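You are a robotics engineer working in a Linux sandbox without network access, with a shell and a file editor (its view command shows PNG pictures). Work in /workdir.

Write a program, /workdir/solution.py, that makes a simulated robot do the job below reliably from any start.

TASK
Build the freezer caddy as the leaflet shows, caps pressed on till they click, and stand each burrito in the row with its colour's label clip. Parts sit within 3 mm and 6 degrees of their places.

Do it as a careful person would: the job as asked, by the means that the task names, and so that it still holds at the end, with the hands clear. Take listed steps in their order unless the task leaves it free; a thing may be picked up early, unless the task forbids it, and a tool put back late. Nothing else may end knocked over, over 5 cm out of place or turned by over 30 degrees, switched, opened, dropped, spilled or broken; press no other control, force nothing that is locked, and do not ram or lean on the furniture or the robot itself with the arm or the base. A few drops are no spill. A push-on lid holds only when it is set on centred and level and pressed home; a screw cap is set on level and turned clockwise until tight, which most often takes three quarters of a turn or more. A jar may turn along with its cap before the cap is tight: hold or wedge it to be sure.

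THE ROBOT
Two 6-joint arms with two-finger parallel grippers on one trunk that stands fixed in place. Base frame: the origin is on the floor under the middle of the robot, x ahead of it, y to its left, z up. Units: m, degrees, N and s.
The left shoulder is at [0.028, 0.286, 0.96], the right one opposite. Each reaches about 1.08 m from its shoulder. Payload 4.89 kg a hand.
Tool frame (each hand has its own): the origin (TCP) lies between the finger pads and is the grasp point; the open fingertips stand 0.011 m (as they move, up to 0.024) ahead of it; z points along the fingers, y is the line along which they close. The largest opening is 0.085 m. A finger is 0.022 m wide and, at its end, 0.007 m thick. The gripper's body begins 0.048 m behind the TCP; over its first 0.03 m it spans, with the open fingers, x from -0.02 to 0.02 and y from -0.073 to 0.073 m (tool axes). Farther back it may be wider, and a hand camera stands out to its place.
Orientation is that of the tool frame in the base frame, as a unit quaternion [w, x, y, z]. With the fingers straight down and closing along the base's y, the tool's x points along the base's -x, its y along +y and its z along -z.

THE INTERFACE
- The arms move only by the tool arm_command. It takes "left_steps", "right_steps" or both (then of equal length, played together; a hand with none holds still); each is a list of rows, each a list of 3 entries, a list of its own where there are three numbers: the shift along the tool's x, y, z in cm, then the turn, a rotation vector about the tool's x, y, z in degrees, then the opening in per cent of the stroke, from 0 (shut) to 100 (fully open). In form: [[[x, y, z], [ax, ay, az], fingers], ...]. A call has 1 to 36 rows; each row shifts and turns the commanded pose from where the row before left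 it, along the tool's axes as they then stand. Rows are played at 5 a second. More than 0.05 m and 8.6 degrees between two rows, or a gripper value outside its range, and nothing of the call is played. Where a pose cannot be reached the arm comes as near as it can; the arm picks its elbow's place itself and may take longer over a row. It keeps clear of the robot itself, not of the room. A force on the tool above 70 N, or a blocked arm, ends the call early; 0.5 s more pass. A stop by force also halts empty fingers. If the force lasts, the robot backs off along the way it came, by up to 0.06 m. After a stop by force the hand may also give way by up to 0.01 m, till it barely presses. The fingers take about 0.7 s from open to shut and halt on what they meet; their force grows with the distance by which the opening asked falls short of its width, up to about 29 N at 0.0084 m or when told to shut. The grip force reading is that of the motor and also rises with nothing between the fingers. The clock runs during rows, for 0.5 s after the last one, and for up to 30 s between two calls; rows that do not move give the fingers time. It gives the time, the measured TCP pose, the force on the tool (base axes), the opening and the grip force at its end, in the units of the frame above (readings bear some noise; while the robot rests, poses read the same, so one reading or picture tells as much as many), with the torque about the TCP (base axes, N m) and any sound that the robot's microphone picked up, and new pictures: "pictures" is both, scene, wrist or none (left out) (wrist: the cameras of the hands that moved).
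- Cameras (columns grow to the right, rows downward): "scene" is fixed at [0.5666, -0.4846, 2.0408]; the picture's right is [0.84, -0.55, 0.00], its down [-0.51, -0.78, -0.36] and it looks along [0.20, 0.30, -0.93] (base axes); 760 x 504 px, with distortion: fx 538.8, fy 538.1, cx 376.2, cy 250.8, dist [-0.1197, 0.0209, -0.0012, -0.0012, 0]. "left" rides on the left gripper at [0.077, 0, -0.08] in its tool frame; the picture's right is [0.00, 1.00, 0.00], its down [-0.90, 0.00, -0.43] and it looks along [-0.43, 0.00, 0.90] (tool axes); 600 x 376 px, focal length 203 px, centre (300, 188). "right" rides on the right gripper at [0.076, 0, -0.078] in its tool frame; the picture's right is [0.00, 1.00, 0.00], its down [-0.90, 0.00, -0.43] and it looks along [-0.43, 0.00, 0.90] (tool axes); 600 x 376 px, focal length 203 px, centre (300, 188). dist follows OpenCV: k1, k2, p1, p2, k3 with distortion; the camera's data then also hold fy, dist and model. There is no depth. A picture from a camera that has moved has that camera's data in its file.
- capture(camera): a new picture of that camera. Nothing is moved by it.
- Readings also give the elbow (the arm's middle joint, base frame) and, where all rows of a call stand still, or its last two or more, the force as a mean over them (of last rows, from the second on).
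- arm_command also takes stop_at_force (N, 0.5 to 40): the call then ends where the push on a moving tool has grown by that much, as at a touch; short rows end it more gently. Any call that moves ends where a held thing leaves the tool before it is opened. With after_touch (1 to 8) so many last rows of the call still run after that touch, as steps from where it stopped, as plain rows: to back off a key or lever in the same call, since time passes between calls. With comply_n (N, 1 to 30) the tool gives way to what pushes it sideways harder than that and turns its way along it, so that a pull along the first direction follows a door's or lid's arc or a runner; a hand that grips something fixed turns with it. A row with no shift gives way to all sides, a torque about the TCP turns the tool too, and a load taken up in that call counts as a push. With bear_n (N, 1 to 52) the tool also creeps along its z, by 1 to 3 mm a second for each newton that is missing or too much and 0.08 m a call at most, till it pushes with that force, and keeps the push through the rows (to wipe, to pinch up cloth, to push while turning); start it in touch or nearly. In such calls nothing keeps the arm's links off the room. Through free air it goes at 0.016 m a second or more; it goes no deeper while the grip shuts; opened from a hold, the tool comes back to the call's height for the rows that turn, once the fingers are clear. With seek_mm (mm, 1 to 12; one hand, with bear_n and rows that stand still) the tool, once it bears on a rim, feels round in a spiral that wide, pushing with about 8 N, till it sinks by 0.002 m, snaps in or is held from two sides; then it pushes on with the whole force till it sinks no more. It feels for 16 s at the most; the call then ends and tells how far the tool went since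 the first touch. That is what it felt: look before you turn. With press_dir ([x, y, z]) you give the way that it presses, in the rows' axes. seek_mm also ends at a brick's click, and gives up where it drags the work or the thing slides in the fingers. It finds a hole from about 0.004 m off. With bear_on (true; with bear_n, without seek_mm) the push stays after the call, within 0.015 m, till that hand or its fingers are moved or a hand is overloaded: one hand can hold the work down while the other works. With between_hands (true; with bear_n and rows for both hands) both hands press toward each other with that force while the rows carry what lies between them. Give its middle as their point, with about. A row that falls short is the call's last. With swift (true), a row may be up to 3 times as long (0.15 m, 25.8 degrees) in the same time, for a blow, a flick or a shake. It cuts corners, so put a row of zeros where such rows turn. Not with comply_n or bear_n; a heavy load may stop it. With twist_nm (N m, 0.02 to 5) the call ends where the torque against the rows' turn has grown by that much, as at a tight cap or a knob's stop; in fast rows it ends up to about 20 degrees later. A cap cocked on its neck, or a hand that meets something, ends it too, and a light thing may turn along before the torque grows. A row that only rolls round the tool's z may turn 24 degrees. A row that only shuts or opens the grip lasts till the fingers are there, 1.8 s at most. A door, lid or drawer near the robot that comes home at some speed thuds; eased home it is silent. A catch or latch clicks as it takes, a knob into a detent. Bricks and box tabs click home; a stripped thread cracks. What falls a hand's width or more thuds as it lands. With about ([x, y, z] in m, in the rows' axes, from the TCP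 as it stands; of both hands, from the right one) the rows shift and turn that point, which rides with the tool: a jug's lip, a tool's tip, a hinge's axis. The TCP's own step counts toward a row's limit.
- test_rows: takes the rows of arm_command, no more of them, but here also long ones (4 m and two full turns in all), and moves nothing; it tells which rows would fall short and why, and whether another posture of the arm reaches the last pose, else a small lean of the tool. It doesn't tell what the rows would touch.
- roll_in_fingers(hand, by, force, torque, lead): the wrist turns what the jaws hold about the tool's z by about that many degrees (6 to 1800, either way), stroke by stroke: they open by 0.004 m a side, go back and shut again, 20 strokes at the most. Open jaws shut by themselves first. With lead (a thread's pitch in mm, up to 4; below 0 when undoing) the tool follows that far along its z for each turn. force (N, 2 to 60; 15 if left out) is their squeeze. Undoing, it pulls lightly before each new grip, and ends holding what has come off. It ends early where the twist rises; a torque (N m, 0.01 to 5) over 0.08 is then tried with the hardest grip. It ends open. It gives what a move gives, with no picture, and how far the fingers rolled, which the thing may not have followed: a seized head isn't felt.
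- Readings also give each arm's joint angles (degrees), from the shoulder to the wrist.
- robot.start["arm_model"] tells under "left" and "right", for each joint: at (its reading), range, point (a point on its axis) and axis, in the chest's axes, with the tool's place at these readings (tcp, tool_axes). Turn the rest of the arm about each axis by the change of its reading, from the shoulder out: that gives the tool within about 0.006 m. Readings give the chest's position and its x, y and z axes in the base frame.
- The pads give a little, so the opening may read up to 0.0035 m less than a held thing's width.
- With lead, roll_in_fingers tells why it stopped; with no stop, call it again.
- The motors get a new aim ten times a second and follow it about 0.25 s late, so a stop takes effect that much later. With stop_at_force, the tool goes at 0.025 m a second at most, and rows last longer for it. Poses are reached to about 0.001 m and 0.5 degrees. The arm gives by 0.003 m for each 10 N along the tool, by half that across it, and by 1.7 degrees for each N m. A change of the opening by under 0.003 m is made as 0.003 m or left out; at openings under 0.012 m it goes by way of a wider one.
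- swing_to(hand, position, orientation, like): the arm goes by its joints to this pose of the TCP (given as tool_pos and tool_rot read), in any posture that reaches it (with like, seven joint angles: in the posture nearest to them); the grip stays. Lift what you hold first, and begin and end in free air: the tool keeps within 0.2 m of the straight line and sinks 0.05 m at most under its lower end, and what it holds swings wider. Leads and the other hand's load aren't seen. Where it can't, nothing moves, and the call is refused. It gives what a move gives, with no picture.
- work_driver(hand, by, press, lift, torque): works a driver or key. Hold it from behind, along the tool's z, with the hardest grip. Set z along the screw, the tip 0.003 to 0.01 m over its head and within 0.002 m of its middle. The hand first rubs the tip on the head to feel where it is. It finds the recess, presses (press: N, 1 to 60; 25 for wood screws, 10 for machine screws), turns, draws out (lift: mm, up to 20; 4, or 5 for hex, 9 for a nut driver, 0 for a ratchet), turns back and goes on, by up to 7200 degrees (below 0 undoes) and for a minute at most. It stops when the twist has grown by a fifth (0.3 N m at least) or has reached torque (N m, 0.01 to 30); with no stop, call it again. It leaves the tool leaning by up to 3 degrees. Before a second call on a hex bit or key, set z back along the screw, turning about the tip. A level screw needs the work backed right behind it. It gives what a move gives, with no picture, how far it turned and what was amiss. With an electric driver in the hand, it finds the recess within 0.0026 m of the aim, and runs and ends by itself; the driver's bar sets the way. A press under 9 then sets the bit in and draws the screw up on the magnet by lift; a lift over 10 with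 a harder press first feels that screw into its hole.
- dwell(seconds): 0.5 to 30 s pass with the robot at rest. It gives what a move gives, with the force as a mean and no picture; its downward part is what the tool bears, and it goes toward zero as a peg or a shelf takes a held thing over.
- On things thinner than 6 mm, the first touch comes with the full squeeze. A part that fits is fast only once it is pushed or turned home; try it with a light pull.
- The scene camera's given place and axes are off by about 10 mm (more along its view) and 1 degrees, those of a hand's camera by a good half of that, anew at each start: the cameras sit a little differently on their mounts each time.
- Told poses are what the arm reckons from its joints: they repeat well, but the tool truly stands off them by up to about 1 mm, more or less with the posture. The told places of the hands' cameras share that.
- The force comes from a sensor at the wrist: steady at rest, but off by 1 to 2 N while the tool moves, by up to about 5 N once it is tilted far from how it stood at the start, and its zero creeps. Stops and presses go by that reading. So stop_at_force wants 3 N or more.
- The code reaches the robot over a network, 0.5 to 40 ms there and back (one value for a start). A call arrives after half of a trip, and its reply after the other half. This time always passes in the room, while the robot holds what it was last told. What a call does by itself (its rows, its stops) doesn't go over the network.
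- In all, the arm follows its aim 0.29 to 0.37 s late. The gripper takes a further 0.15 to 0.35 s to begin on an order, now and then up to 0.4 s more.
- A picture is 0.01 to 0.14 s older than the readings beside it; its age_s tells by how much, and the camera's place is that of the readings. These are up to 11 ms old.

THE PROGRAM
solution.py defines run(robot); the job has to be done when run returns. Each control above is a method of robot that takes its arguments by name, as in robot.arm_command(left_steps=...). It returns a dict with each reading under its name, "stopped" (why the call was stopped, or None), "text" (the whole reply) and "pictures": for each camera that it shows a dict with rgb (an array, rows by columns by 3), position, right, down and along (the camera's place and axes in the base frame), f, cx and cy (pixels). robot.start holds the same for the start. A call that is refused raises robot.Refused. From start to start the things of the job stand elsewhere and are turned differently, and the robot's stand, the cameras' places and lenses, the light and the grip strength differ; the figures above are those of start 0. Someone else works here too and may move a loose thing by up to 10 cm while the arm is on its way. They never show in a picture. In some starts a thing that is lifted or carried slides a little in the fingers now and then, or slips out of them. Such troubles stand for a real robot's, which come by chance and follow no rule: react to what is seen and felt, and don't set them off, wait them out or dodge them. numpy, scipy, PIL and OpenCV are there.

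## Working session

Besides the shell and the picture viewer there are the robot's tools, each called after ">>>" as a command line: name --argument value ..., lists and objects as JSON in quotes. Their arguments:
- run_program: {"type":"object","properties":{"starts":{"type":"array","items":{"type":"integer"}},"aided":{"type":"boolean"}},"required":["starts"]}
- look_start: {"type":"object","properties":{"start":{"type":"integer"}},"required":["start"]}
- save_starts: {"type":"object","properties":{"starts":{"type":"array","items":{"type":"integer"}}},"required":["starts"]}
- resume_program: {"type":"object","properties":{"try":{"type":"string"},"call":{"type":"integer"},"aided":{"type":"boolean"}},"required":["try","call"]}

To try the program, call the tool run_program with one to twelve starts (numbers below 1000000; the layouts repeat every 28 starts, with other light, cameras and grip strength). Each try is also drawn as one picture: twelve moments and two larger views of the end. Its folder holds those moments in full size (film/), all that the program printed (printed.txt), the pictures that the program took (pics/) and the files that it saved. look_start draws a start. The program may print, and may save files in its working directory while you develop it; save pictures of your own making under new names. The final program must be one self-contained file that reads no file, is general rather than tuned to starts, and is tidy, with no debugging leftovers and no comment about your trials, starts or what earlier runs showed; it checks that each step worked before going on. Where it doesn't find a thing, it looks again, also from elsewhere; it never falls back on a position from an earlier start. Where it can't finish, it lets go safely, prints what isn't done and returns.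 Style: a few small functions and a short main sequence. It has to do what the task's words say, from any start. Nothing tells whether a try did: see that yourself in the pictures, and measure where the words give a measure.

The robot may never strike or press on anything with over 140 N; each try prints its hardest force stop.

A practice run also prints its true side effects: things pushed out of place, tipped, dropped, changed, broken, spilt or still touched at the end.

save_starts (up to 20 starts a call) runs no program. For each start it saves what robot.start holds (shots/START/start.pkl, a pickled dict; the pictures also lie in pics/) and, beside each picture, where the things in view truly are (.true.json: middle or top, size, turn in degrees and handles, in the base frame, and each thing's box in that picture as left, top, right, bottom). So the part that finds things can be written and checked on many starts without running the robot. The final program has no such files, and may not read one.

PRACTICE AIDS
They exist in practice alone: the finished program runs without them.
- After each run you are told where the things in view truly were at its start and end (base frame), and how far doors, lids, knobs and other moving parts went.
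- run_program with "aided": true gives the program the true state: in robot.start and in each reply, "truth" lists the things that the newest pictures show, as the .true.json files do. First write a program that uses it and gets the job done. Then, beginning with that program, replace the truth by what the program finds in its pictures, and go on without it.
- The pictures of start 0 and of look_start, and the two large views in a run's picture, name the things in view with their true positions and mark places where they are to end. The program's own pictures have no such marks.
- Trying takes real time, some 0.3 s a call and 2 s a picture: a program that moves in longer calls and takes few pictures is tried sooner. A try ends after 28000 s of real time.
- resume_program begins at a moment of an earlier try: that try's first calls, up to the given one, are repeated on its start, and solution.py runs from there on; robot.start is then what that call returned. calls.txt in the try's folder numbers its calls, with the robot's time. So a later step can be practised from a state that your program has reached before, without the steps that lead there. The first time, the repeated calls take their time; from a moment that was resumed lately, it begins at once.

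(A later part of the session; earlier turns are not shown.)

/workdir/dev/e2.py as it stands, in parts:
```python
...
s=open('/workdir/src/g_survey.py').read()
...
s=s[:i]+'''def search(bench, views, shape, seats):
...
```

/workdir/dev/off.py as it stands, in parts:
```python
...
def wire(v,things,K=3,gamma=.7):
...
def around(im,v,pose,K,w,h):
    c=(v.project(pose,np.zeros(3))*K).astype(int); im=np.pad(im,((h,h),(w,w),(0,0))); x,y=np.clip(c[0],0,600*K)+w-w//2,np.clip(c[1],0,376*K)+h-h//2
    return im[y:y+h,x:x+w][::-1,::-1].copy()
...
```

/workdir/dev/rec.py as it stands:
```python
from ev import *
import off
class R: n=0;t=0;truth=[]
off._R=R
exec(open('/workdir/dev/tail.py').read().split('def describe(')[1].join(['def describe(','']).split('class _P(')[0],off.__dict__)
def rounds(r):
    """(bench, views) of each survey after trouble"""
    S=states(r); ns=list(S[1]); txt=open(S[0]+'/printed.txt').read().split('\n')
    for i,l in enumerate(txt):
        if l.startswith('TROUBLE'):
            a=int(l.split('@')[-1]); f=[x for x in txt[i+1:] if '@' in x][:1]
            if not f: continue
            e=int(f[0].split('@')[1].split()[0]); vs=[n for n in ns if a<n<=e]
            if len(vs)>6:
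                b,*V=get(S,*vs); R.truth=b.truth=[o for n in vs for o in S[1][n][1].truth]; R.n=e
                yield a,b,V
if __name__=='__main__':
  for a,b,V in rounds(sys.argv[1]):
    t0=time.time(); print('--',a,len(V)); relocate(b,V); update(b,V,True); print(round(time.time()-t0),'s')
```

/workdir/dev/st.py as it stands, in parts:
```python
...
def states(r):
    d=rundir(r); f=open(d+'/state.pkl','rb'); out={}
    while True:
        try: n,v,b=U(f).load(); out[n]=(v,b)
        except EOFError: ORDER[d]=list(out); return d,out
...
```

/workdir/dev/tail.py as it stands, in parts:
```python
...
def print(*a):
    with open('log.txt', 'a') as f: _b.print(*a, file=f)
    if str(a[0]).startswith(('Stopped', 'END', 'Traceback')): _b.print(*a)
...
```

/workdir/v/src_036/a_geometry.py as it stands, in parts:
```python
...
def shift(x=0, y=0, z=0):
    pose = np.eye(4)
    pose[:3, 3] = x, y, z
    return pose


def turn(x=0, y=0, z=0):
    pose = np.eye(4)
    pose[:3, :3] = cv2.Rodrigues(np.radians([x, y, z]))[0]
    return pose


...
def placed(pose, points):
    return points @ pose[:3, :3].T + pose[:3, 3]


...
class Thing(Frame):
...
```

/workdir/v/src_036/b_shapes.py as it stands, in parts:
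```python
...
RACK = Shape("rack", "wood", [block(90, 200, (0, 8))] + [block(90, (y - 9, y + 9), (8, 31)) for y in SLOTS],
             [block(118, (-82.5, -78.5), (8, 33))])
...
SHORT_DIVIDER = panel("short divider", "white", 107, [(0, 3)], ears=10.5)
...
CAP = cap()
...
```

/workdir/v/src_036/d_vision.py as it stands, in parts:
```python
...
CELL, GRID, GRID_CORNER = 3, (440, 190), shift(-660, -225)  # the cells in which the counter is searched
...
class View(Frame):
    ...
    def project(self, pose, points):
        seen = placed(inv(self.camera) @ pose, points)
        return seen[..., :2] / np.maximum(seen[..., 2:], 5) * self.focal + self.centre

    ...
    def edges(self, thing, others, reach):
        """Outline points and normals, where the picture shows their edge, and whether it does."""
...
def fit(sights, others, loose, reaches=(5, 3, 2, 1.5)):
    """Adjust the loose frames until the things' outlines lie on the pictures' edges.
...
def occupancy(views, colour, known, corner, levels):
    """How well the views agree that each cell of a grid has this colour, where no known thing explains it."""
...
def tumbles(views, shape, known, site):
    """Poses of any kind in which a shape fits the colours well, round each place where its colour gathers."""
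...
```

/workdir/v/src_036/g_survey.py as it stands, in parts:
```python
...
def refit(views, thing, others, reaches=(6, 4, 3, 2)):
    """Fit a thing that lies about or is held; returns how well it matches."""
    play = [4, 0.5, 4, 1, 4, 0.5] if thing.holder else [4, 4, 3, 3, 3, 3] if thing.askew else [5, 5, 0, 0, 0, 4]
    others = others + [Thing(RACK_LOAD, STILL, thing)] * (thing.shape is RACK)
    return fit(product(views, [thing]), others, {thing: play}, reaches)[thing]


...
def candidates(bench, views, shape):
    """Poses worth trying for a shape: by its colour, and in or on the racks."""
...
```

```bash
cd /workdir; for r in 37 46 51; do echo == $r; grep -E "INJECT|TROUBLE|MOVE|PASS|DRAG|BRUSH|JAMMED|NOT|STOPPED" runs/036_start$r/log.txt | grep -v "slipped out" | sed 's/TRUE\[[^]]*\] tilt [0-9A-Za-z]*//g; s/\[[LR] c.*//; s/  */ /g' | cut -c1-120; done
```

```text
== 37
 STOPPED stopped in row 4 (left hand): the held thing left the tool; the commanded pose is now the measured one call 52
INJECT ('carry', 0.41) row 4 of 14 at [-177. -13. 159.] @53
INJECT ('lower', 0.59) row 4 of 36 at [ -8. -64. 140.] @141
PASS long divider @271 t876 (215 33 38 up+z yaw 9) 
INJECT ('lift', 0.28) row 0 of 3 at [-110. -163. 39.] @321
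 STOPPED stopped in row 3 (left hand): the held thing left the tool; the commanded pose is now the measured one call 323
 JAMMED (0.0, 0.0) True [-1.5 -0.7 -6. -0. -0.2 0.2] [-1.7 0.1 4.5] 23.5
 JAMMED (1.5, 0.0) True [-0.9 -0.8 -6.1 -0.1 -0.5 -0.1] [-1.8 0.1 4.8] 23.5
 JAMMED (-1.5, 0.0) True [-1.4 -0.6 -4.9 -0.1 -0.4 -0.1] [-0.4 -0.8 3.7] 23.5
 JAMMED (0.0, 1.5) True [-2.2 0.1 -7.9 -0.2 -0.6 0. ] [-1.6 0.1 2. ] 23.5
 JAMMED (0.0, -1.5) True [-2.2 0.2 -0.9 -0.2 -0.8 -0.2] [ 2.6 -2.1 3.1] 23.5
 JAMMED (3.0, 0.0) True [ 0.4 -0.3 -1.5 -0.1 -0.1 0. ] [-4.2 -0.3 3.6] 23.5
 JAMMED (-3.0, 0.0) True [-2.2 0.1 -8.5 -0. -0.7 -0. ] [-1.8 0.7 3.3] 23.5
 JAMMED (1.5, 1.5) True [-0.4 -1.8 -2.3 -0.3 0. 0.1] [-4.3 -1. 4.3] 23.5
INJECT ('lift', 0.14) row 0 of 3 at [173. 91. 39.] @474
 STOPPED stopped in row 4 (right hand): the held thing left the tool; the commanded pose is now the measured one call 47
INJECT ('carry', 0.5) row 9 of 20 at [ 55. 36. 155.] @602
DRAG green clip @651 t1994 (258 137 4 up-y yaw 129) to @651 t1994 (258 117 4 up-y yaw 129) 1 of 1 right [ -1. 67. 26. -2
MOVE green clip @657 t2029 (257 118 4 up-y yaw 129) to @657 t2029 (120 -120 17 up+z yaw 60) 
INJECT ('carry', 0.47) row 9 of 22 at [-125. -53. 178.] @704
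INJECT ('carry', 0.29) row 6 of 24 at [-284. 38. 130.] @788
INJECT ('carry', 0.4) row 8 of 23 at [-102. -90. 168.] @875
== 46
INJECT ('carry', 0.17) row 2 of 15 at [-153. 13. 143.] @72
INJECT ('carry', 0.42) row 7 of 20 at [-73. -52. 192.] @155
PASS end panel @230 t784 (-115 -99 2 up+y yaw 145) 
INJECT ('carry', 0.26) row 3 of 16 at [135. -49. 191.] @277
PASS short divider @348 t1173 (187 -94 34 up+y yaw 11) 
PASS long divider @403 t1345 (224 27 38 up+z yaw -2) 
INJECT ('carry', 0.24) row 1 of 9 at [ -99. -121. 110.] @479
INJECT ('carry', 0.5) row 6 of 14 at [104. -5. 136.] @565
INJECT ('carry', 0.31) row 4 of 16 at [108. -52. 128.] @649
 NOT found again cap [0.26 0.21 0.16 0.14] @685 t2231 (228 -50 12 up+y yaw -70) 
 NOT found again cap [0.3 0.21 0.15 0.15] @685 t2231 (228 -50 12 up+y yaw -71) 
TROUBLE no cap is in sight @685
 NOT found again cap [0.27 0.2 0.16 0.16] @719 t2362 (222 -52 12 up+y yaw -89) 
 NOT found again cap [0.27 0.2 0.16 0.16] @719 t2362 (222 -52 12 up+y yaw -89) 
TROUBLE no cap is in sight @719
 NOT found again cap [0.26 0.18 0.17 0.17] @754 t2503 (226 -50 12 up+y yaw 85) 
 NOT found again cap [0.27 0.18 0.17 0.17] @754 t2503 (226 -50 12 up+y yaw 85) 
TROUBLE no cap is in sight @754
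 NOT found again cap [0.28 0.27 0.25 0.2 ] @788 t2639 (231 -47 8 up+z yaw 84) 
 NOT found again cap [0.28 0.26 0.25 0.19] @788 t2639 (231 -47 8 up+z yaw 84) 
TROUBLE no cap is in sight @788
INJECT ('lower', 0.08) row 0 of 19 at [ 3. -55. 122.] @807
 NOT found again cap [0.27 0.26 0.23 0.19] @843 t2818 (230 -48 12 up+y yaw 82) 
 NOT found again cap [0.27 0.25 0.24 0.17] @861 t2921 (231 -52 8 up+z yaw 85) 
MOVE green clip @861 t2921 (282 -179 5 up+y yaw 97) to @861 t2921 (120 -120 5 up-y yaw -90) 
MOVE green clip @873 t2976 (120 -119 5 up-y yaw -90) to @873 t2976 (120 -120 17 up+z yaw 60) 
INJECT ('carry', 0.12) row 2 of 22 at [-259. -84. 118.] @922
 NOT found again cap [0.25 0.24 0.23 0.23] @956 t3189 (226 -49 16 up+z yaw 83) 
 NOT found again cap [0.25 0.24 0.23 0.23] @970 t3271 (226 -49 16 up+z yaw 83) 
INJECT ('carry', 0.7) row 19 of 30 at [-127. -51. 216.] @1005
 NOT found again cap [0.26 0.23 0.22 0.22] @1038 t3498 (225 -49 16 up+z yaw 83) 
 NOT found again cap [0.3 0.21 0.19 0.15] @1056 t3596 (231 -48 12 up+y yaw 83) 
MOVE red burrito @1082 t3695 (-144 -2 21 up+y yaw -85) to @1082 t3695 (-440 -120 21 up+x yaw -90) 
INJECT ('carry', 0.14) row 2 of 22 at [262. -40. 107.] @1132
 NOT found again cap [0.25 0.22 0.18 0.15] @1168 t3962 (224 -50 16 up+z yaw 82) 
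 NOT found again cap [0.17 0.15 0.13 0.13] @1186 t4063 (224 -48 20 up+y yaw 84) 
INJECT ('carry', 0.91) row 16 of 20 at [ 59. 23. 209.] @1238
 NOT found again cap [0.28 0.26 0.26 0.23] @1273 t4343 (228 -48 16 up+z yaw 83) 
== 51
INJECT ('carry', 0.32) row 3 of 14 at [-124. 18. 179.] @51
INJECT ('lift', 0.79) row 0 of 3 at [-182. 11. 74.] @128
INJECT ('carry', 0.33) row 4 of 17 at [-166. -36. 143.] @207
PASS end panel @258 t840 (-152 -21 28 up-y yaw -21) 
INJECT ('carry', 0.55) row 7 of 15 at [ 2. 10. 188.] @349
 NOT found again long divider [0.29 0.23 0.2 0.16] @383 t1179 (350 -164 2 up+y yaw -1) 
 NOT found again long divider [0.29 0.23 0.2 0.2 ] @383 t1179 (350 -164 2 up+y yaw -1) 
TROUBLE no long divider is in sight @383
PASS long divider @436 t1410 (124 16 74 up+z yaw 176) 
INJECT ('carry', 0.43) row 6 of 18 at [-125. -83. 133.] @481
TROUBLE the cap is not where it was @539
MOVE red clip @672 t2148 (98 -157 5 up+y yaw 163) to @672 t2148 (80 -120 5 up-y yaw -150) 
MOVE red clip @687 t2195 (80 -120 5 up-y yaw -150) to @687 t2195 (80 -120 17 up+z yaw 60) 
INJECT ('lower', 0.8) row 6 of 19 at [ -0. -55. 113.] @723
MOVE green clip @775 t2479 (330 106 17 up+z yaw 104) to @775 t2479 (520 0 17 up+z yaw 30) 
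INJECT ('carry', 0.15) row 1 of 13 at [387. 70. 110.] @787
MOVE green burrito @841 t2729 (396 24 21 up+y yaw -175) to @841 t2729 (520 40 21 up+x yaw -120) 
DRAG green clip @856 t2776 (370 81 5 up-y yaw -96) to @856 t2776 (370 61 5 up-y yaw -96) 1 of 1 right [ 1. 55. 50. -30. 
DRAG green clip @862 t2790 (370 61 6 up-y yaw -96) to @862 t2790 (370 41 6 up-y yaw -96) 1 of 1 right [ 0. 60. 31. -15. 
DRAG green clip @867 t2803 (370 41 7 up-y yaw -96) to @867 t2803 (370 21 7 up-y yaw -96) 1 of 1 right [ -0. 56. 40. -15.
DRAG green clip @872 t2814 (370 22 8 up-y yaw -97) to @872 t2814 (370 2 8 up-y yaw -97) 1 of 1 right [ -1. 52. 47. -15. 
MOVE green burrito @877 t2825 (394 -52 21 up+y yaw -1) to @877 t2825 (520 -80 21 up-x yaw -0) 
DRAG green clip @892 t2855 (370 2 9 up-y yaw -97) to @892 t2855 (370 -18 9 up-y yaw -97) 1 of 1 right [ -1. 49. 53. -15.
PASS green clip @898 t2870 (370 -15 9 up-y yaw -97) 
TROUBLE the caddy is not where it was @929
MOVE green clip @962 t3041 (-411 -76 241 up+z yaw 71) to @962 t3041 (-520 -120 17 up+z yaw 90) 
INJECT ('carry', 0.94) row 18 of 22 at [-23. -42. 207.] @1023
INJECT ('carry', 0.85) row 18 of 24 at [-39. 14. 238.] @1136
DRAG green burrito @1190 t3825 (-39 9 94 up+x yaw 170) to @1190 t3825 (-157 31 94 up+x yaw 170) 6 of 6 left [-15. 48. 34
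TROUBLE the green burrito did not stay where it was put @1199
INJECT ('carry', 0.64) row 15 of 26 at [120. -11. 199.] @1286
 JAMMED (0, 0) True [ 52.4 4.5 -38.1 -0.5 0.3 -0.2] [ 1.1 -1.5 -2.4] 41.6
 JAMMED (3, 0) True [ 37. 2.7 -29.7 0. 0.2 -0.3] [ 1.1 -0.8 0.5] 41.6
 JAMMED (-3, 0) True [ 40.8 4.5 -33.9 -0.7 -0.2 -0.1] [-0.7 -1.4 -1.4] 41.6
 JAMMED (0, 3) True [ 37.5 3.6 -30.4 -0.3 0.3 -0.1] [ 0.4 -1.8 1. ] 41.6
 JAMMED (0, -3) True [ 45.9 3.9 -36.9 -0.1 -0.5 -0.6] [-0.4 -1.1 -1. ] 41.6
 JAMMED (6, 0) True [ 4.7 0.3 -6.4 -0. -0.2 0. ] [ 1.4 0.5 -1.8] 41.6
 JAMMED (-6, 0) True [ 52.2 3.5 -41.5 -0.5 0.3 0.1] [ 0.7 -1.2 0.8] 41.6
 JAMMED (3, 3) True [ 37.8 2.6 -29. -0. 0.1 0.2] [ 1. -0.7 0.5] 41.6
 JAMMED (-3, -3) True [ 52.6 4.3 -41.4 0.1 0.1 0.2] [ 1.4 -1.2 1.6] 41.6
 JAMMED (0, 6) True [ 35.4 1.4 -31.6 -0.2 0.2 0.1] [ 0.2 -0.7 0.5] 41.6
 JAMMED (0, -6) True [ 49.3 2.4 -43.4 -0.3 -0.4 -0.1] [ 1.1 -1. -1.5] 41.6
TROUBLE the green burrito does not go home @1419
MOVE green burrito @1453 t4649 (292 44 243 up+x yaw -57) to @1453 t4649 (400 -120 21 up+x yaw -120) 
INJECT ('carry', 0.34) row 7 of 23 at [103. 5. 168.] @1489
MOVE green burrito @1540 t4957 (128 29 21 up+y yaw -114) to @1540 t4957 (-400 -120 21 up-x yaw -120) 
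```

```bash
cd /workdir; cat > dev/t102.py <<'E'
from rec import *
run,a,e,name=sys.argv[1],int(sys.argv[2]),int(sys.argv[3]),sys.argv[4]; pos=eval(sys.argv[5]); K=int(sys.argv[6])
S=states(run); ns=[n for n in S[1] if a<n<=e]
b,*V=get(S,*ns); ims=[]; P=b.site@shift(*pos)
for v in V:
    px=v.project(P,np.zeros(3))
    if (px>10).all() and (px<v.size-10).all():
        im=around(wire(v,[],K=K),v,P,K,380,330); pad=np.zeros((330,380,3),'u1'); pad[:im.shape[0],:im.shape[1]]=im; cv2.putText(pad,'%d %s'%(v.n,v.arm.name),(5,20),0,.6,(0,255,255)); ims.append(pad)
ims=ims[:12]; ims+=[ims[0]*0]*(-len(ims)%4); cv2.imwrite("/workdir/v/%s.png"%name,np.vstack([np.hstack(ims[i:i+4]) for i in range(0,len(ims),4)]))
E
cd v; export OMP_NUM_THREADS=1; python ../dev/t102.py 036_start30 202 238 a "(39,-18,66)" 3; python ../dev/t102.py 036_start46 649 685 b "(228,-50,16)" 5
```

```text
(no output)
```

View /workdir/v/a.png

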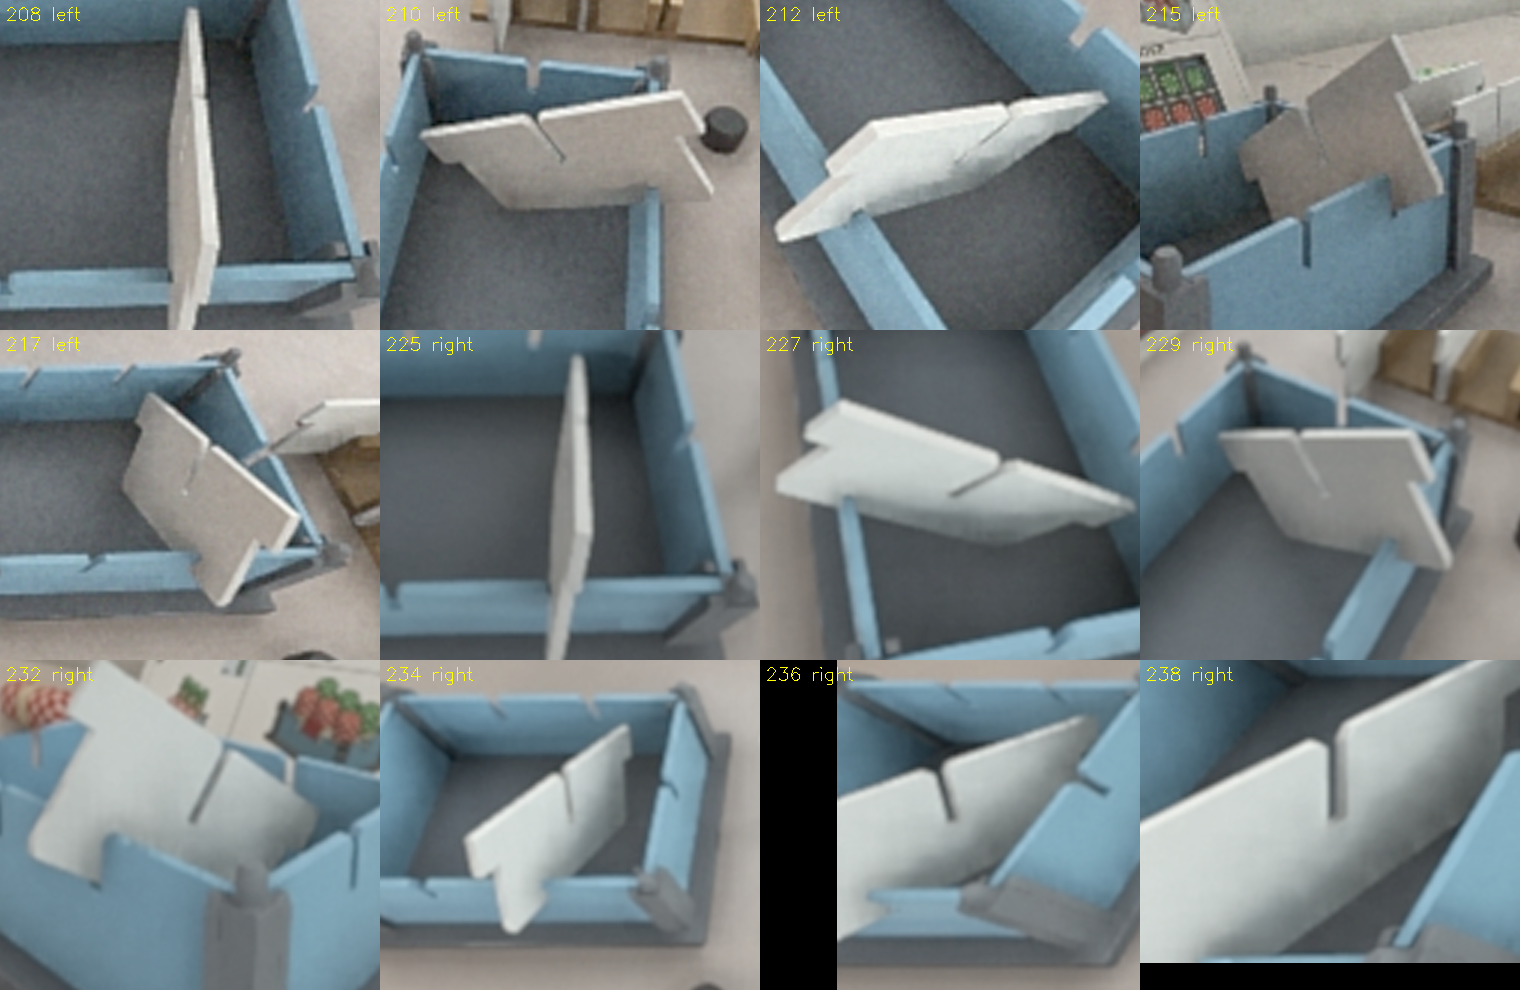

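View /workdir/v/b.png

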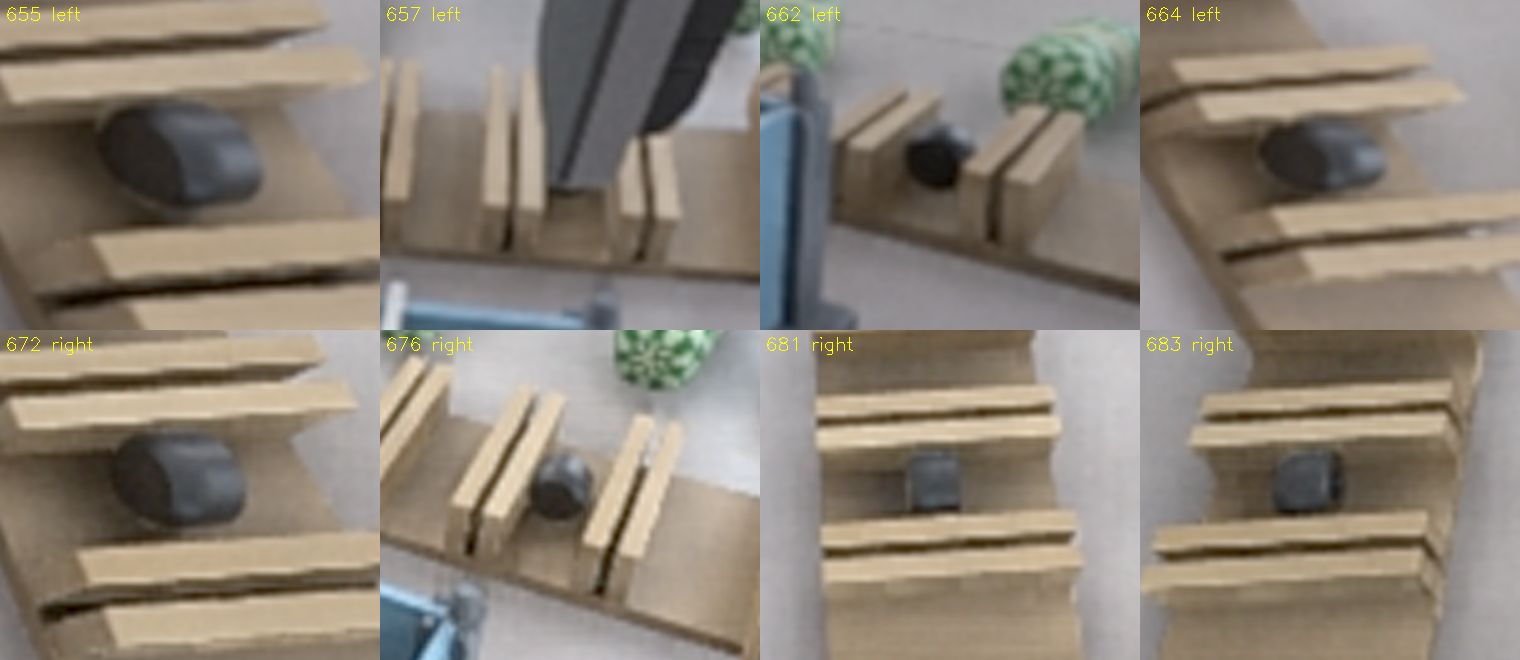

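```bash
cd /workdir; cat > dev/t103.py <<'E'
from rec import *
def show(b,P): Q=inv(b.site)@P; return '%s z-axis %s x-axis %s'%(Q[:3,3].round(),Q[:3,2].round(2),Q[:3,0].round(2))
def load(run,a,e,shape):
    S=states(run); ns=[n for n in S[1] if a<n<=e]; b,*V=get(S,*ns); return b,V
if __name__=='__main__':
  run,a,e,shape=sys.argv[1],int(sys.argv[2]),int(sys.argv[3]),globals()[sys.argv[4]]
  b,V=load(run,a,e,shape); print([show(b,t.pose) for t in b.things if t.shape is shape],[show(b,t.pose) for t in b.things if t.shape is RACK])
  for P in candidates(b,V,shape):
    t=Thing(shape,P); m=refit(V,t,b.things); print('cand',show(b,P),'->',round(m,2),show(b,t.pose))
  corner=b.site@GRID_CORNER
  promise = gaussian_filter(occupancy(V, shape.colour, b.things, corner, 55).T, min(shape.radius / 12, 4))
  peaks = np.argwhere((promise == maximum_filter(promise, 13)) & (promise > promise.max() / 10))
  for c in sorted(peaks,key=lambda c:-promise[tuple(c)])[:10]: print('peak',placed(GRID_CORNER,c*CELL),promise[tuple(c)].round(3))
  for P in tumbles(V,shape,b.things,b.site):
    t=Thing(shape,P); m=refit(V,t,b.things,(12, 8, 6, 4, 3, 2)); print('tumble',show(b,P),'->',round(m,2),show(b,t.pose))
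E
cd v; export OMP_NUM_THREADS=1; (python ../dev/t103.py 036_start30 202 238 SHORT_DIVIDER > o1.txt 2>&1 &); python ../dev/t103.py 036_start46 649 685 CAP; sleep 8; cat o1.txt
```

```text
['[-86.  56.  80.] z-axis [-0. -0.  1.] x-axis [ 0.23  0.97 -0.  ]', '[-83. -60.  80.] z-axis [0. 0. 1.] x-axis [-0.03  1.   -0.  ]', '[86. 60. 80.] z-axis [-0. -0.  1.] x-axis [-0.03  1.   -0.  ]'] ['[-230.  -29.    0.] z-axis [0. 0. 1.] x-axis [ 1.   -0.04  0.  ]', '[227. -52.   0.] z-axis [0. 0. 1.] x-axis [1.   0.06 0.  ]']
cand [234. -45.   8.] z-axis [0. 0. 1.] x-axis [0.12 0.99 0.  ] -> 0.16 [230. -52.   8.] z-axis [0. 0. 1.] x-axis [0.12 0.99 0.  ]
cand [228. -45.  12.] z-axis [-0.95 -0.3   0.  ] x-axis [ 0.3  -0.95  0.  ] -> 0.26 [228. -49.  12.] z-axis [-0.95 -0.31  0.  ] x-axis [ 0.31 -0.95  0.  ]
cand [234. -45.  16.] z-axis [0. 0. 1.] x-axis [0.12 0.99 0.  ] -> 0.09 [241. -52.  16.] z-axis [0. 0. 1.] x-axis [0.12 0.99 0.  ]
cand [228. -45.  20.] z-axis [-0.95 -0.3   0.  ] x-axis [ 0.3  -0.95  0.  ] -> 0.19 [222. -49.  20.] z-axis [-0.95 -0.33  0.  ] x-axis [ 0.33 -0.95  0.  ]
peak [225. -48.  18.] 0.911
peak [-381.  -51.    3.] 0.806
peak [ -33. -225.  162.] 0.739
peak [-150. -207.  156.] 0.702
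peak [ 27. 342. 120.] 0.664
peak [-258. -219.  147.] 0.662
peak [ -6. 255. 162.] 0.609
peak [-255. -207.    0.] 0.607
peak [-225. -213.    6.] 0.6
peak [-165. -186.    6.] 0.589
tumble [224. -48.  23.] z-axis [-0.14 -0.82  0.55] x-axis [ 0.97 -0.    0.25] -> 0.22 [223. -50.  18.] z-axis [-0.13 -0.83  0.55] x-axis [0.97 0.   0.23]
tumble [224. -48.  22.] z-axis [ 0.28 -0.63  0.72] x-axis [-0.46  0.57  0.68] -> 0.21 [226. -51.  17.] z-axis [ 0.26 -0.65  0.71] x-axis [-0.46  0.56  0.69]
tumble [224. -48.  22.] z-axis [ 0.27 -0.64  0.72] x-axis [-0.48  0.56  0.67] -> 0.23 [223. -48.  25.] z-axis [ 0.26 -0.62  0.74] x-axis [-0.49  0.58  0.65]
tumble [224. -48.  22.] z-axis [ 0.26 -0.63  0.73] x-axis [-0.48  0.57  0.67] -> 0.21 [223. -48.  25.] z-axis [ 0.24 -0.62  0.74] x-axis [-0.49  0.58  0.65]
tumble [223. -49.  23.] z-axis [ 0.85 -0.45  0.28] x-axis [ 0.1  -0.4  -0.91] -> 0.25 [225. -47.  23.] z-axis [ 0.85 -0.45  0.28] x-axis [ 0.09 -0.39 -0.91]
tumble [-370.  -57.    7.] z-axis [0.25 0.38 0.89] x-axis [-0.23  0.92 -0.33] -> 0.02 [-374.  -53.    9.] z-axis [0.25 0.38 0.89] x-axis [-0.23  0.92 -0.33]
tumble [-369.  -56.    6.] z-axis [-0.3  -0.43 -0.85] x-axis [ 0.1  -0.9   0.42] -> 0.06 [-372.  -52.    6.] z-axis [-0.3  -0.44 -0.85] x-axis [ 0.1  -0.9   0.43]
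tumble [-369.  -56.    7.] z-axis [0.38 0.42 0.82] x-axis [ 0.28 -0.9   0.33] -> 0.08 [-372.  -57.   11.] z-axis [0.39 0.42 0.82] x-axis [ 0.28 -0.9   0.33]
tumble [-369.  -56.    7.] z-axis [-0.19 -0.25 -0.95] x-axis [ 0.92  0.3  -0.26] -> 0.11 [-375.  -57.   10.] z-axis [-0.19 -0.25 -0.95] x-axis [ 0.92  0.3  -0.26]
tumble [-368.  -57.    6.] z-axis [0.34 0.34 0.88] x-axis [ 0.84  0.3  -0.45] -> 0.08 [-373.  -57.   10.] z-axis [0.35 0.34 0.87] x-axis [ 0.84  0.3  -0.45]
tumble [   7. -214.  188.] z-axis [0.96 0.26 0.14] x-axis [ 0.21 -0.93  0.3 ] -> 0.09 [   3. -213.  183.] z-axis [0.96 0.25 0.14] x-axis [ 0.2  -0.93  0.3 ]
tumble [  11. -214.  189.] z-axis [-0.18 -0.95 -0.26] x-axis [ 0.98 -0.15 -0.1 ] -> 0.1 [  22. -211.  191.] z-axis [-0.18 -0.94 -0.27] x-axis [ 0.98 -0.16 -0.11]
tumble [   7. -217.  188.] z-axis [ 0.51 -0.38  0.77] x-axis [-0.84 -0.4   0.36] -> 0.07 [  15. -214.  187.] z-axis [ 0.5  -0.38  0.78] x-axis [-0.85 -0.4   0.35]
tumble [   5. -214.  188.] z-axis [0.47 0.88 0.01] x-axis [ 0.22 -0.11 -0.97] -> 0.09 [   1. -214.  184.] z-axis [0.47 0.88 0.01] x-axis [ 0.22 -0.11 -0.97]
tumble [   1. -218.  181.] z-axis [0.2  0.34 0.92] x-axis [-0.32  0.91 -0.27] -> 0.13 [   2. -220.  180.] z-axis [0.2  0.34 0.92] x-axis [-0.32  0.91 -0.26]
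tumble [-125. -193.  155.] z-axis [0.43 0.46 0.77] x-axis [ 0.71  0.35 -0.61] -> 0.15 [-136. -202.  153.] z-axis [0.42 0.51 0.75] x-axis [ 0.7   0.33 -0.63]
tumble [-127. -195.  154.] z-axis [-0.56  0.21 -0.8 ] x-axis [-0.81  0.08  0.58] -> 0.22 [-127. -193.  152.] z-axis [-0.55  0.18 -0.81] x-axis [-0.82  0.09  0.57]
tumble [-129. -193.  154.] z-axis [-0.44  0.05 -0.9 ] x-axis [-0.27 -0.96  0.08] -> 0.2 [-125. -193.  153.] z-axis [-0.43  0.04 -0.9 ] x-axis [-0.28 -0.96  0.08]
tumble [-126. -190.  154.] z-axis [ 0.48 -0.09  0.87] x-axis [ 0.84 -0.23 -0.48] -> 0.21 [-125. -193.  154.] z-axis [ 0.45 -0.06  0.89] x-axis [ 0.86 -0.24 -0.45]
tumble [-128. -194.  154.] z-axis [-0.69  0.14 -0.71] x-axis [-0.28  0.85  0.44] -> 0.21 [-128. -193.  152.] z-axis [-0.68  0.12 -0.72] x-axis [-0.29  0.86  0.42]
['[229. -13.  38.] z-axis [0. 0. 1.] x-axis [1.   0.01 0.  ]'] ['[229. -38.   0.] z-axis [0. 0. 1.] x-axis [1.   0.01 0.  ]', '[-221.  -45.    0.] z-axis [0. 0. 1.] x-axis [1.   0.02 0.  ]']
cand [ 30. -15.  38.] z-axis [0. 0. 1.] x-axis [0.18 0.98 0.  ] -> 0.12 [ 36. -16.  38.] z-axis [0. 0. 1.] x-axis [0.17 0.99 0.  ]
cand [ -0. -12.   2.] z-axis [ 0.97 -0.24  0.  ] x-axis [0.24 0.97 0.  ] -> 0.04 [ -2. -14.   2.] z-axis [ 0.96 -0.27  0.  ] x-axis [0.27 0.96 0.  ]
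cand [230. -63.  38.] z-axis [0. 0. 1.] x-axis [1.   0.01 0.  ] -> 0.05 [232. -61.  38.] z-axis [0. 0. 1.] x-axis [1. 0. 0.]
cand [ 230. -113.   38.] z-axis [0. 0. 1.] x-axis [1.   0.01 0.  ] -> 0.09 [ 230. -116.   38.] z-axis [0. 0. 1.] x-axis [ 1.   -0.03  0.  ]
cand [-223.   30.   38.] z-axis [0. 0. 1.] x-axis [1.   0.02 0.  ] -> 0.04 [-218.   30.   38.] z-axis [0. 0. 1.] x-axis [ 1.   -0.03  0.  ]
cand [-222.  -20.   38.] z-axis [0. 0. 1.] x-axis [1.   0.02 0.  ] -> 0.03 [-224.  -19.   38.] z-axis [0. 0. 1.] x-axis [ 1.   -0.01  0.  ]
cand [-221.  -70.   38.] z-axis [0. 0. 1.] x-axis [1.   0.02 0.  ] -> 0.07 [-217.  -71.   38.] z-axis [0. 0. 1.] x-axis [1.   0.04 0.  ]
cand [-220. -120.   38.] z-axis [0. 0. 1.] x-axis [1.   0.02 0.  ] -> 0.07 [-220. -118.   38.] z-axis [0. 0. 1.] x-axis [ 1.   -0.04  0.  ]
peak [ -3. -27.   0.] 0.741
peak [387. -57.  81.] 0.692
peak [ 402. -114.   81.] 0.67
peak [ 474. -162.    0.] 0.605
peak [  78. -162.    0.] 0.563
peak [ 249. -123.   93.] 0.539
peak [282. -75.  99.] 0.498
peak [ 657. -144.   18.] 0.495
peak [ 210. -165.    0.] 0.472
peak [234. -18.  99.] 0.391
tumble [ 97. -61. -18.] z-axis [-0.15  0.99  0.06] x-axis [0.83 0.09 0.54] -> 0.21 [125. -47. -18.] z-axis [-0.25  0.97 -0.02] x-axis [0.87 0.24 0.44]
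tumble [ 14. -24. -47.] z-axis [ 0.98  0.16 -0.08] x-axis [ 0.01 -0.53 -0.85] -> 0.0 [ 14. -24. -47.] z-axis [ 0.98  0.16 -0.08] x-axis [ 0.01 -0.53 -0.85]
tumble [-58. -33. -37.] z-axis [ 0.81 -0.53 -0.23] x-axis [0.58 0.75 0.33] -> 0.0 [-58. -33. -37.] z-axis [ 0.81 -0.53 -0.23] x-axis [0.58 0.75 0.33]
tumble [ -7.  40. -46.] z-axis [-0.12  0.19  0.98] x-axis [-0.25 -0.96  0.15] -> 0.0 [ -7.  40. -46.] z-axis [-0.12  0.19  0.98] x-axis [-0.25 -0.96  0.15]
tumble [  4. -61. -64.] z-axis [-0.91 -0.07  0.41] x-axis [-0.2  -0.79 -0.58] -> 0.0 [  4. -61. -64.] z-axis [-0.91 -0.07  0.41] x-axis [-0.2  -0.79 -0.58]
tumble [380. -51.  88.] z-axis [0.06 0.24 0.97] x-axis [-0.14  0.96 -0.23] -> 0.06 [381. -47.  94.] z-axis [0.08 0.09 0.99] x-axis [-0.14  0.99 -0.08]
tumble [380. -51.  88.] z-axis [0.04 0.24 0.97] x-axis [-0.19  0.95 -0.23] -> 0.06 [382. -48.  92.] z-axis [0.05 0.09 0.99] x-axis [-0.19  0.98 -0.08]
tumble [423. -48.  79.] z-axis [ 0.06  0.02 -1.  ] x-axis [-0.15  0.99  0.02] -> 0.16 [418. -46.  79.] z-axis [ 0.06  0.05 -1.  ] x-axis [-0.06  1.    0.05]
tumble [423. -48.  78.] z-axis [ 0.06  0.02 -1.  ] x-axis [-0.15  0.99  0.02] -> 0.16 [417. -39.  80.] z-axis [ 0.06  0.04 -1.  ] x-axis [-0.05  1.    0.03]
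tumble [360. -31.  84.] z-axis [ 0.02  0.05 -1.  ] x-axis [ 0.32 -0.95 -0.04] -> 0.13 [352. -37.  87.] z-axis [-0.02  0.25 -0.97] x-axis [ 0.36 -0.9  -0.24]
tumble [445. -89.  74.] z-axis [ 0.08 -0.61 -0.79] x-axis [ 0.05  0.79 -0.61] -> 0.14 [435. -82.  75.] z-axis [ 0.07 -0.59 -0.81] x-axis [ 0.17  0.8  -0.57]
tumble [427. -93.  80.] z-axis [ 0.01 -0.07 -1.  ] x-axis [-0.09 -0.99  0.06] -> 0.21 [ 420. -108.   79.] z-axis [ 0.13 -0.14 -0.98] x-axis [-0.1  -0.99  0.13]
tumble [449. -92.  70.] z-axis [ 0.14 -0.55 -0.82] x-axis [ 0.    0.83 -0.56] -> 0.15 [451. -85.  69.] z-axis [ 0.15 -0.54 -0.82] x-axis [-0.02  0.83 -0.55]
tumble [429. -96.  80.] z-axis [ 0.03 -0.06 -1.  ] x-axis [-0.02 -1.    0.06] -> 0.21 [ 420. -108.   79.] z-axis [ 0.14 -0.12 -0.98] x-axis [-0.08 -0.99  0.11]
tumble [432. -89.  79.] z-axis [-0.05  0.06  1.  ] x-axis [-0.01 -1.    0.06] -> 0.19 [421. -98.  78.] z-axis [-0.13  0.07  0.99] x-axis [-0.04 -1.    0.06]
tumble [448. -99.  75.] z-axis [ 0.08 -0.1  -0.99] x-axis [ 0.11  0.99 -0.09] -> 0.22 [ 449. -109.   81.] z-axis [ 0.07 -0.06 -1.  ] x-axis [ 0.04  1.   -0.06]
tumble [454. -87.  69.] z-axis [ 0.17 -0.65 -0.74] x-axis [ 0.01  0.76 -0.65] -> 0.18 [453. -84.  68.] z-axis [ 0.17 -0.7  -0.69] x-axis [-0.02  0.7  -0.71]
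tumble [449. -95.  72.] z-axis [ 0.09 -0.08 -0.99] x-axis [-0.07 -1.    0.07] -> 0.2 [ 454. -101.   63.] z-axis [ 0.08 -0.03 -1.  ] x-axis [-0.17 -0.99  0.02]
tumble [471. -99.  60.] z-axis [-0.05  0.5   0.86] x-axis [-0.16  0.85 -0.5 ] -> 0.09 [467. -88.  56.] z-axis [-0.02  0.52  0.85] x-axis [-0.26  0.82 -0.51]
tumble [ 471. -102.   63.] z-axis [-0.   -0.04  1.  ] x-axis [-0.01  1.    0.04] -> 0.25 [ 456. -107.   62.] z-axis [-0.02 -0.06  1.  ] x-axis [-0.07  1.    0.06]
```

```bash
cd /workdir; cat > dev/t104.py <<'E'
from t103 import *
b,V=load('036_start46',649,685,CAP)
for yaw in (93,110,125,140):
  for play in (4,15):
    t=Thing(CAP,b.site@shift(225,-48,20)@turn(z=yaw)@turn(x=90)); m=fit(product(V,[t]),b.things,{t:[5,5,0,0,0,play]},(6,4,3,2))[t]; print(yaw,play,round(m,2),show(b,t.pose))
t=Thing(CAP,b.site@shift(225,-48,20)@turn(z=93)@turn(x=90)); m=fit(product(V,[t]),b.things,{t:[5,5,5,15,15,15]},(6,4,3,2))[t]; print(round(m,2),show(b,t.pose))
ims=[]
for v in V:
    p,n,s,f=v.edges(t,b.things,2)
    if len(p):
        K=6; im=wire(v,[t],K=K)
        for q,g in zip(s,f): cv2.circle(im,tuple(((q+.5)*K).astype(int)),2,(255,0,0) if g else (0,0,255),-1)
        im=around(im,v,t.pose,K,380,330); pad=np.zeros((330,380,3),'u1'); pad[:im.shape[0],:im.shape[1]]=im; ims.append(pad); print(v.n,len(p),f.mean().round(2))
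ims=ims[:12]; ims+=[ims[0]*0]*(-len(ims)%4); cv2.imwrite("/workdir/v/a.png",np.vstack([np.hstack(ims[i:i+4]) for i in range(0,len(ims),4)]))
b,V=load('036_start30',202,238,CAP)
for s in (34,-34):
    t=Thing(SHORT_DIVIDER,b.site@shift(39,-18,66)@turn(z=80)@turn(y=s)); print(round(refit(V,t,b.things),2),show(b,t.pose))
E
cd v; OMP_NUM_THREADS=1 python ../dev/t104.py
```

```text
93 4 0.21 [224. -48.  20.] z-axis [1.   0.03 0.  ] x-axis [-0.03  1.    0.  ]
93 15 0.24 [224. -48.  20.] z-axis [ 1.   -0.01  0.  ] x-axis [0.01 1.   0.  ]
110 4 0.19 [222. -49.  20.] z-axis [0.94 0.33 0.  ] x-axis [-0.33  0.94  0.  ]
110 15 0.2 [223. -49.  20.] z-axis [0.95 0.32 0.  ] x-axis [-0.32  0.95  0.  ]
125 4 0.14 [224. -49.  20.] z-axis [0.83 0.55 0.  ] x-axis [-0.55  0.83  0.  ]
125 15 0.17 [223. -50.  20.] z-axis [0.87 0.5  0.  ] x-axis [-0.5   0.87  0.  ]
140 4 0.27 [227. -46.  20.] z-axis [0.68 0.73 0.  ] x-axis [-0.73  0.68  0.  ]
140 15 0.19 [228. -47.  20.] z-axis [0.84 0.54 0.  ] x-axis [-0.54  0.84  0.  ]
0.19 [225. -49.  15.] z-axis [ 0.99  0.04 -0.12] x-axis [-0.04  1.    0.02]
655 20 0.5
662 7 1.0
664 14 0.43
672 17 0.47
676 8 0.62
681 7 0.14
683 7 0.0
685 14 0.0
0.72 [ 39. -18.  66.] z-axis [0.09 0.55 0.83] x-axis [ 0.14  0.82 -0.56]
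0.1 [ 38. -21.  70.] z-axis [-0.07 -0.42  0.9 ] x-axis [0.12 0.9  0.43]
```

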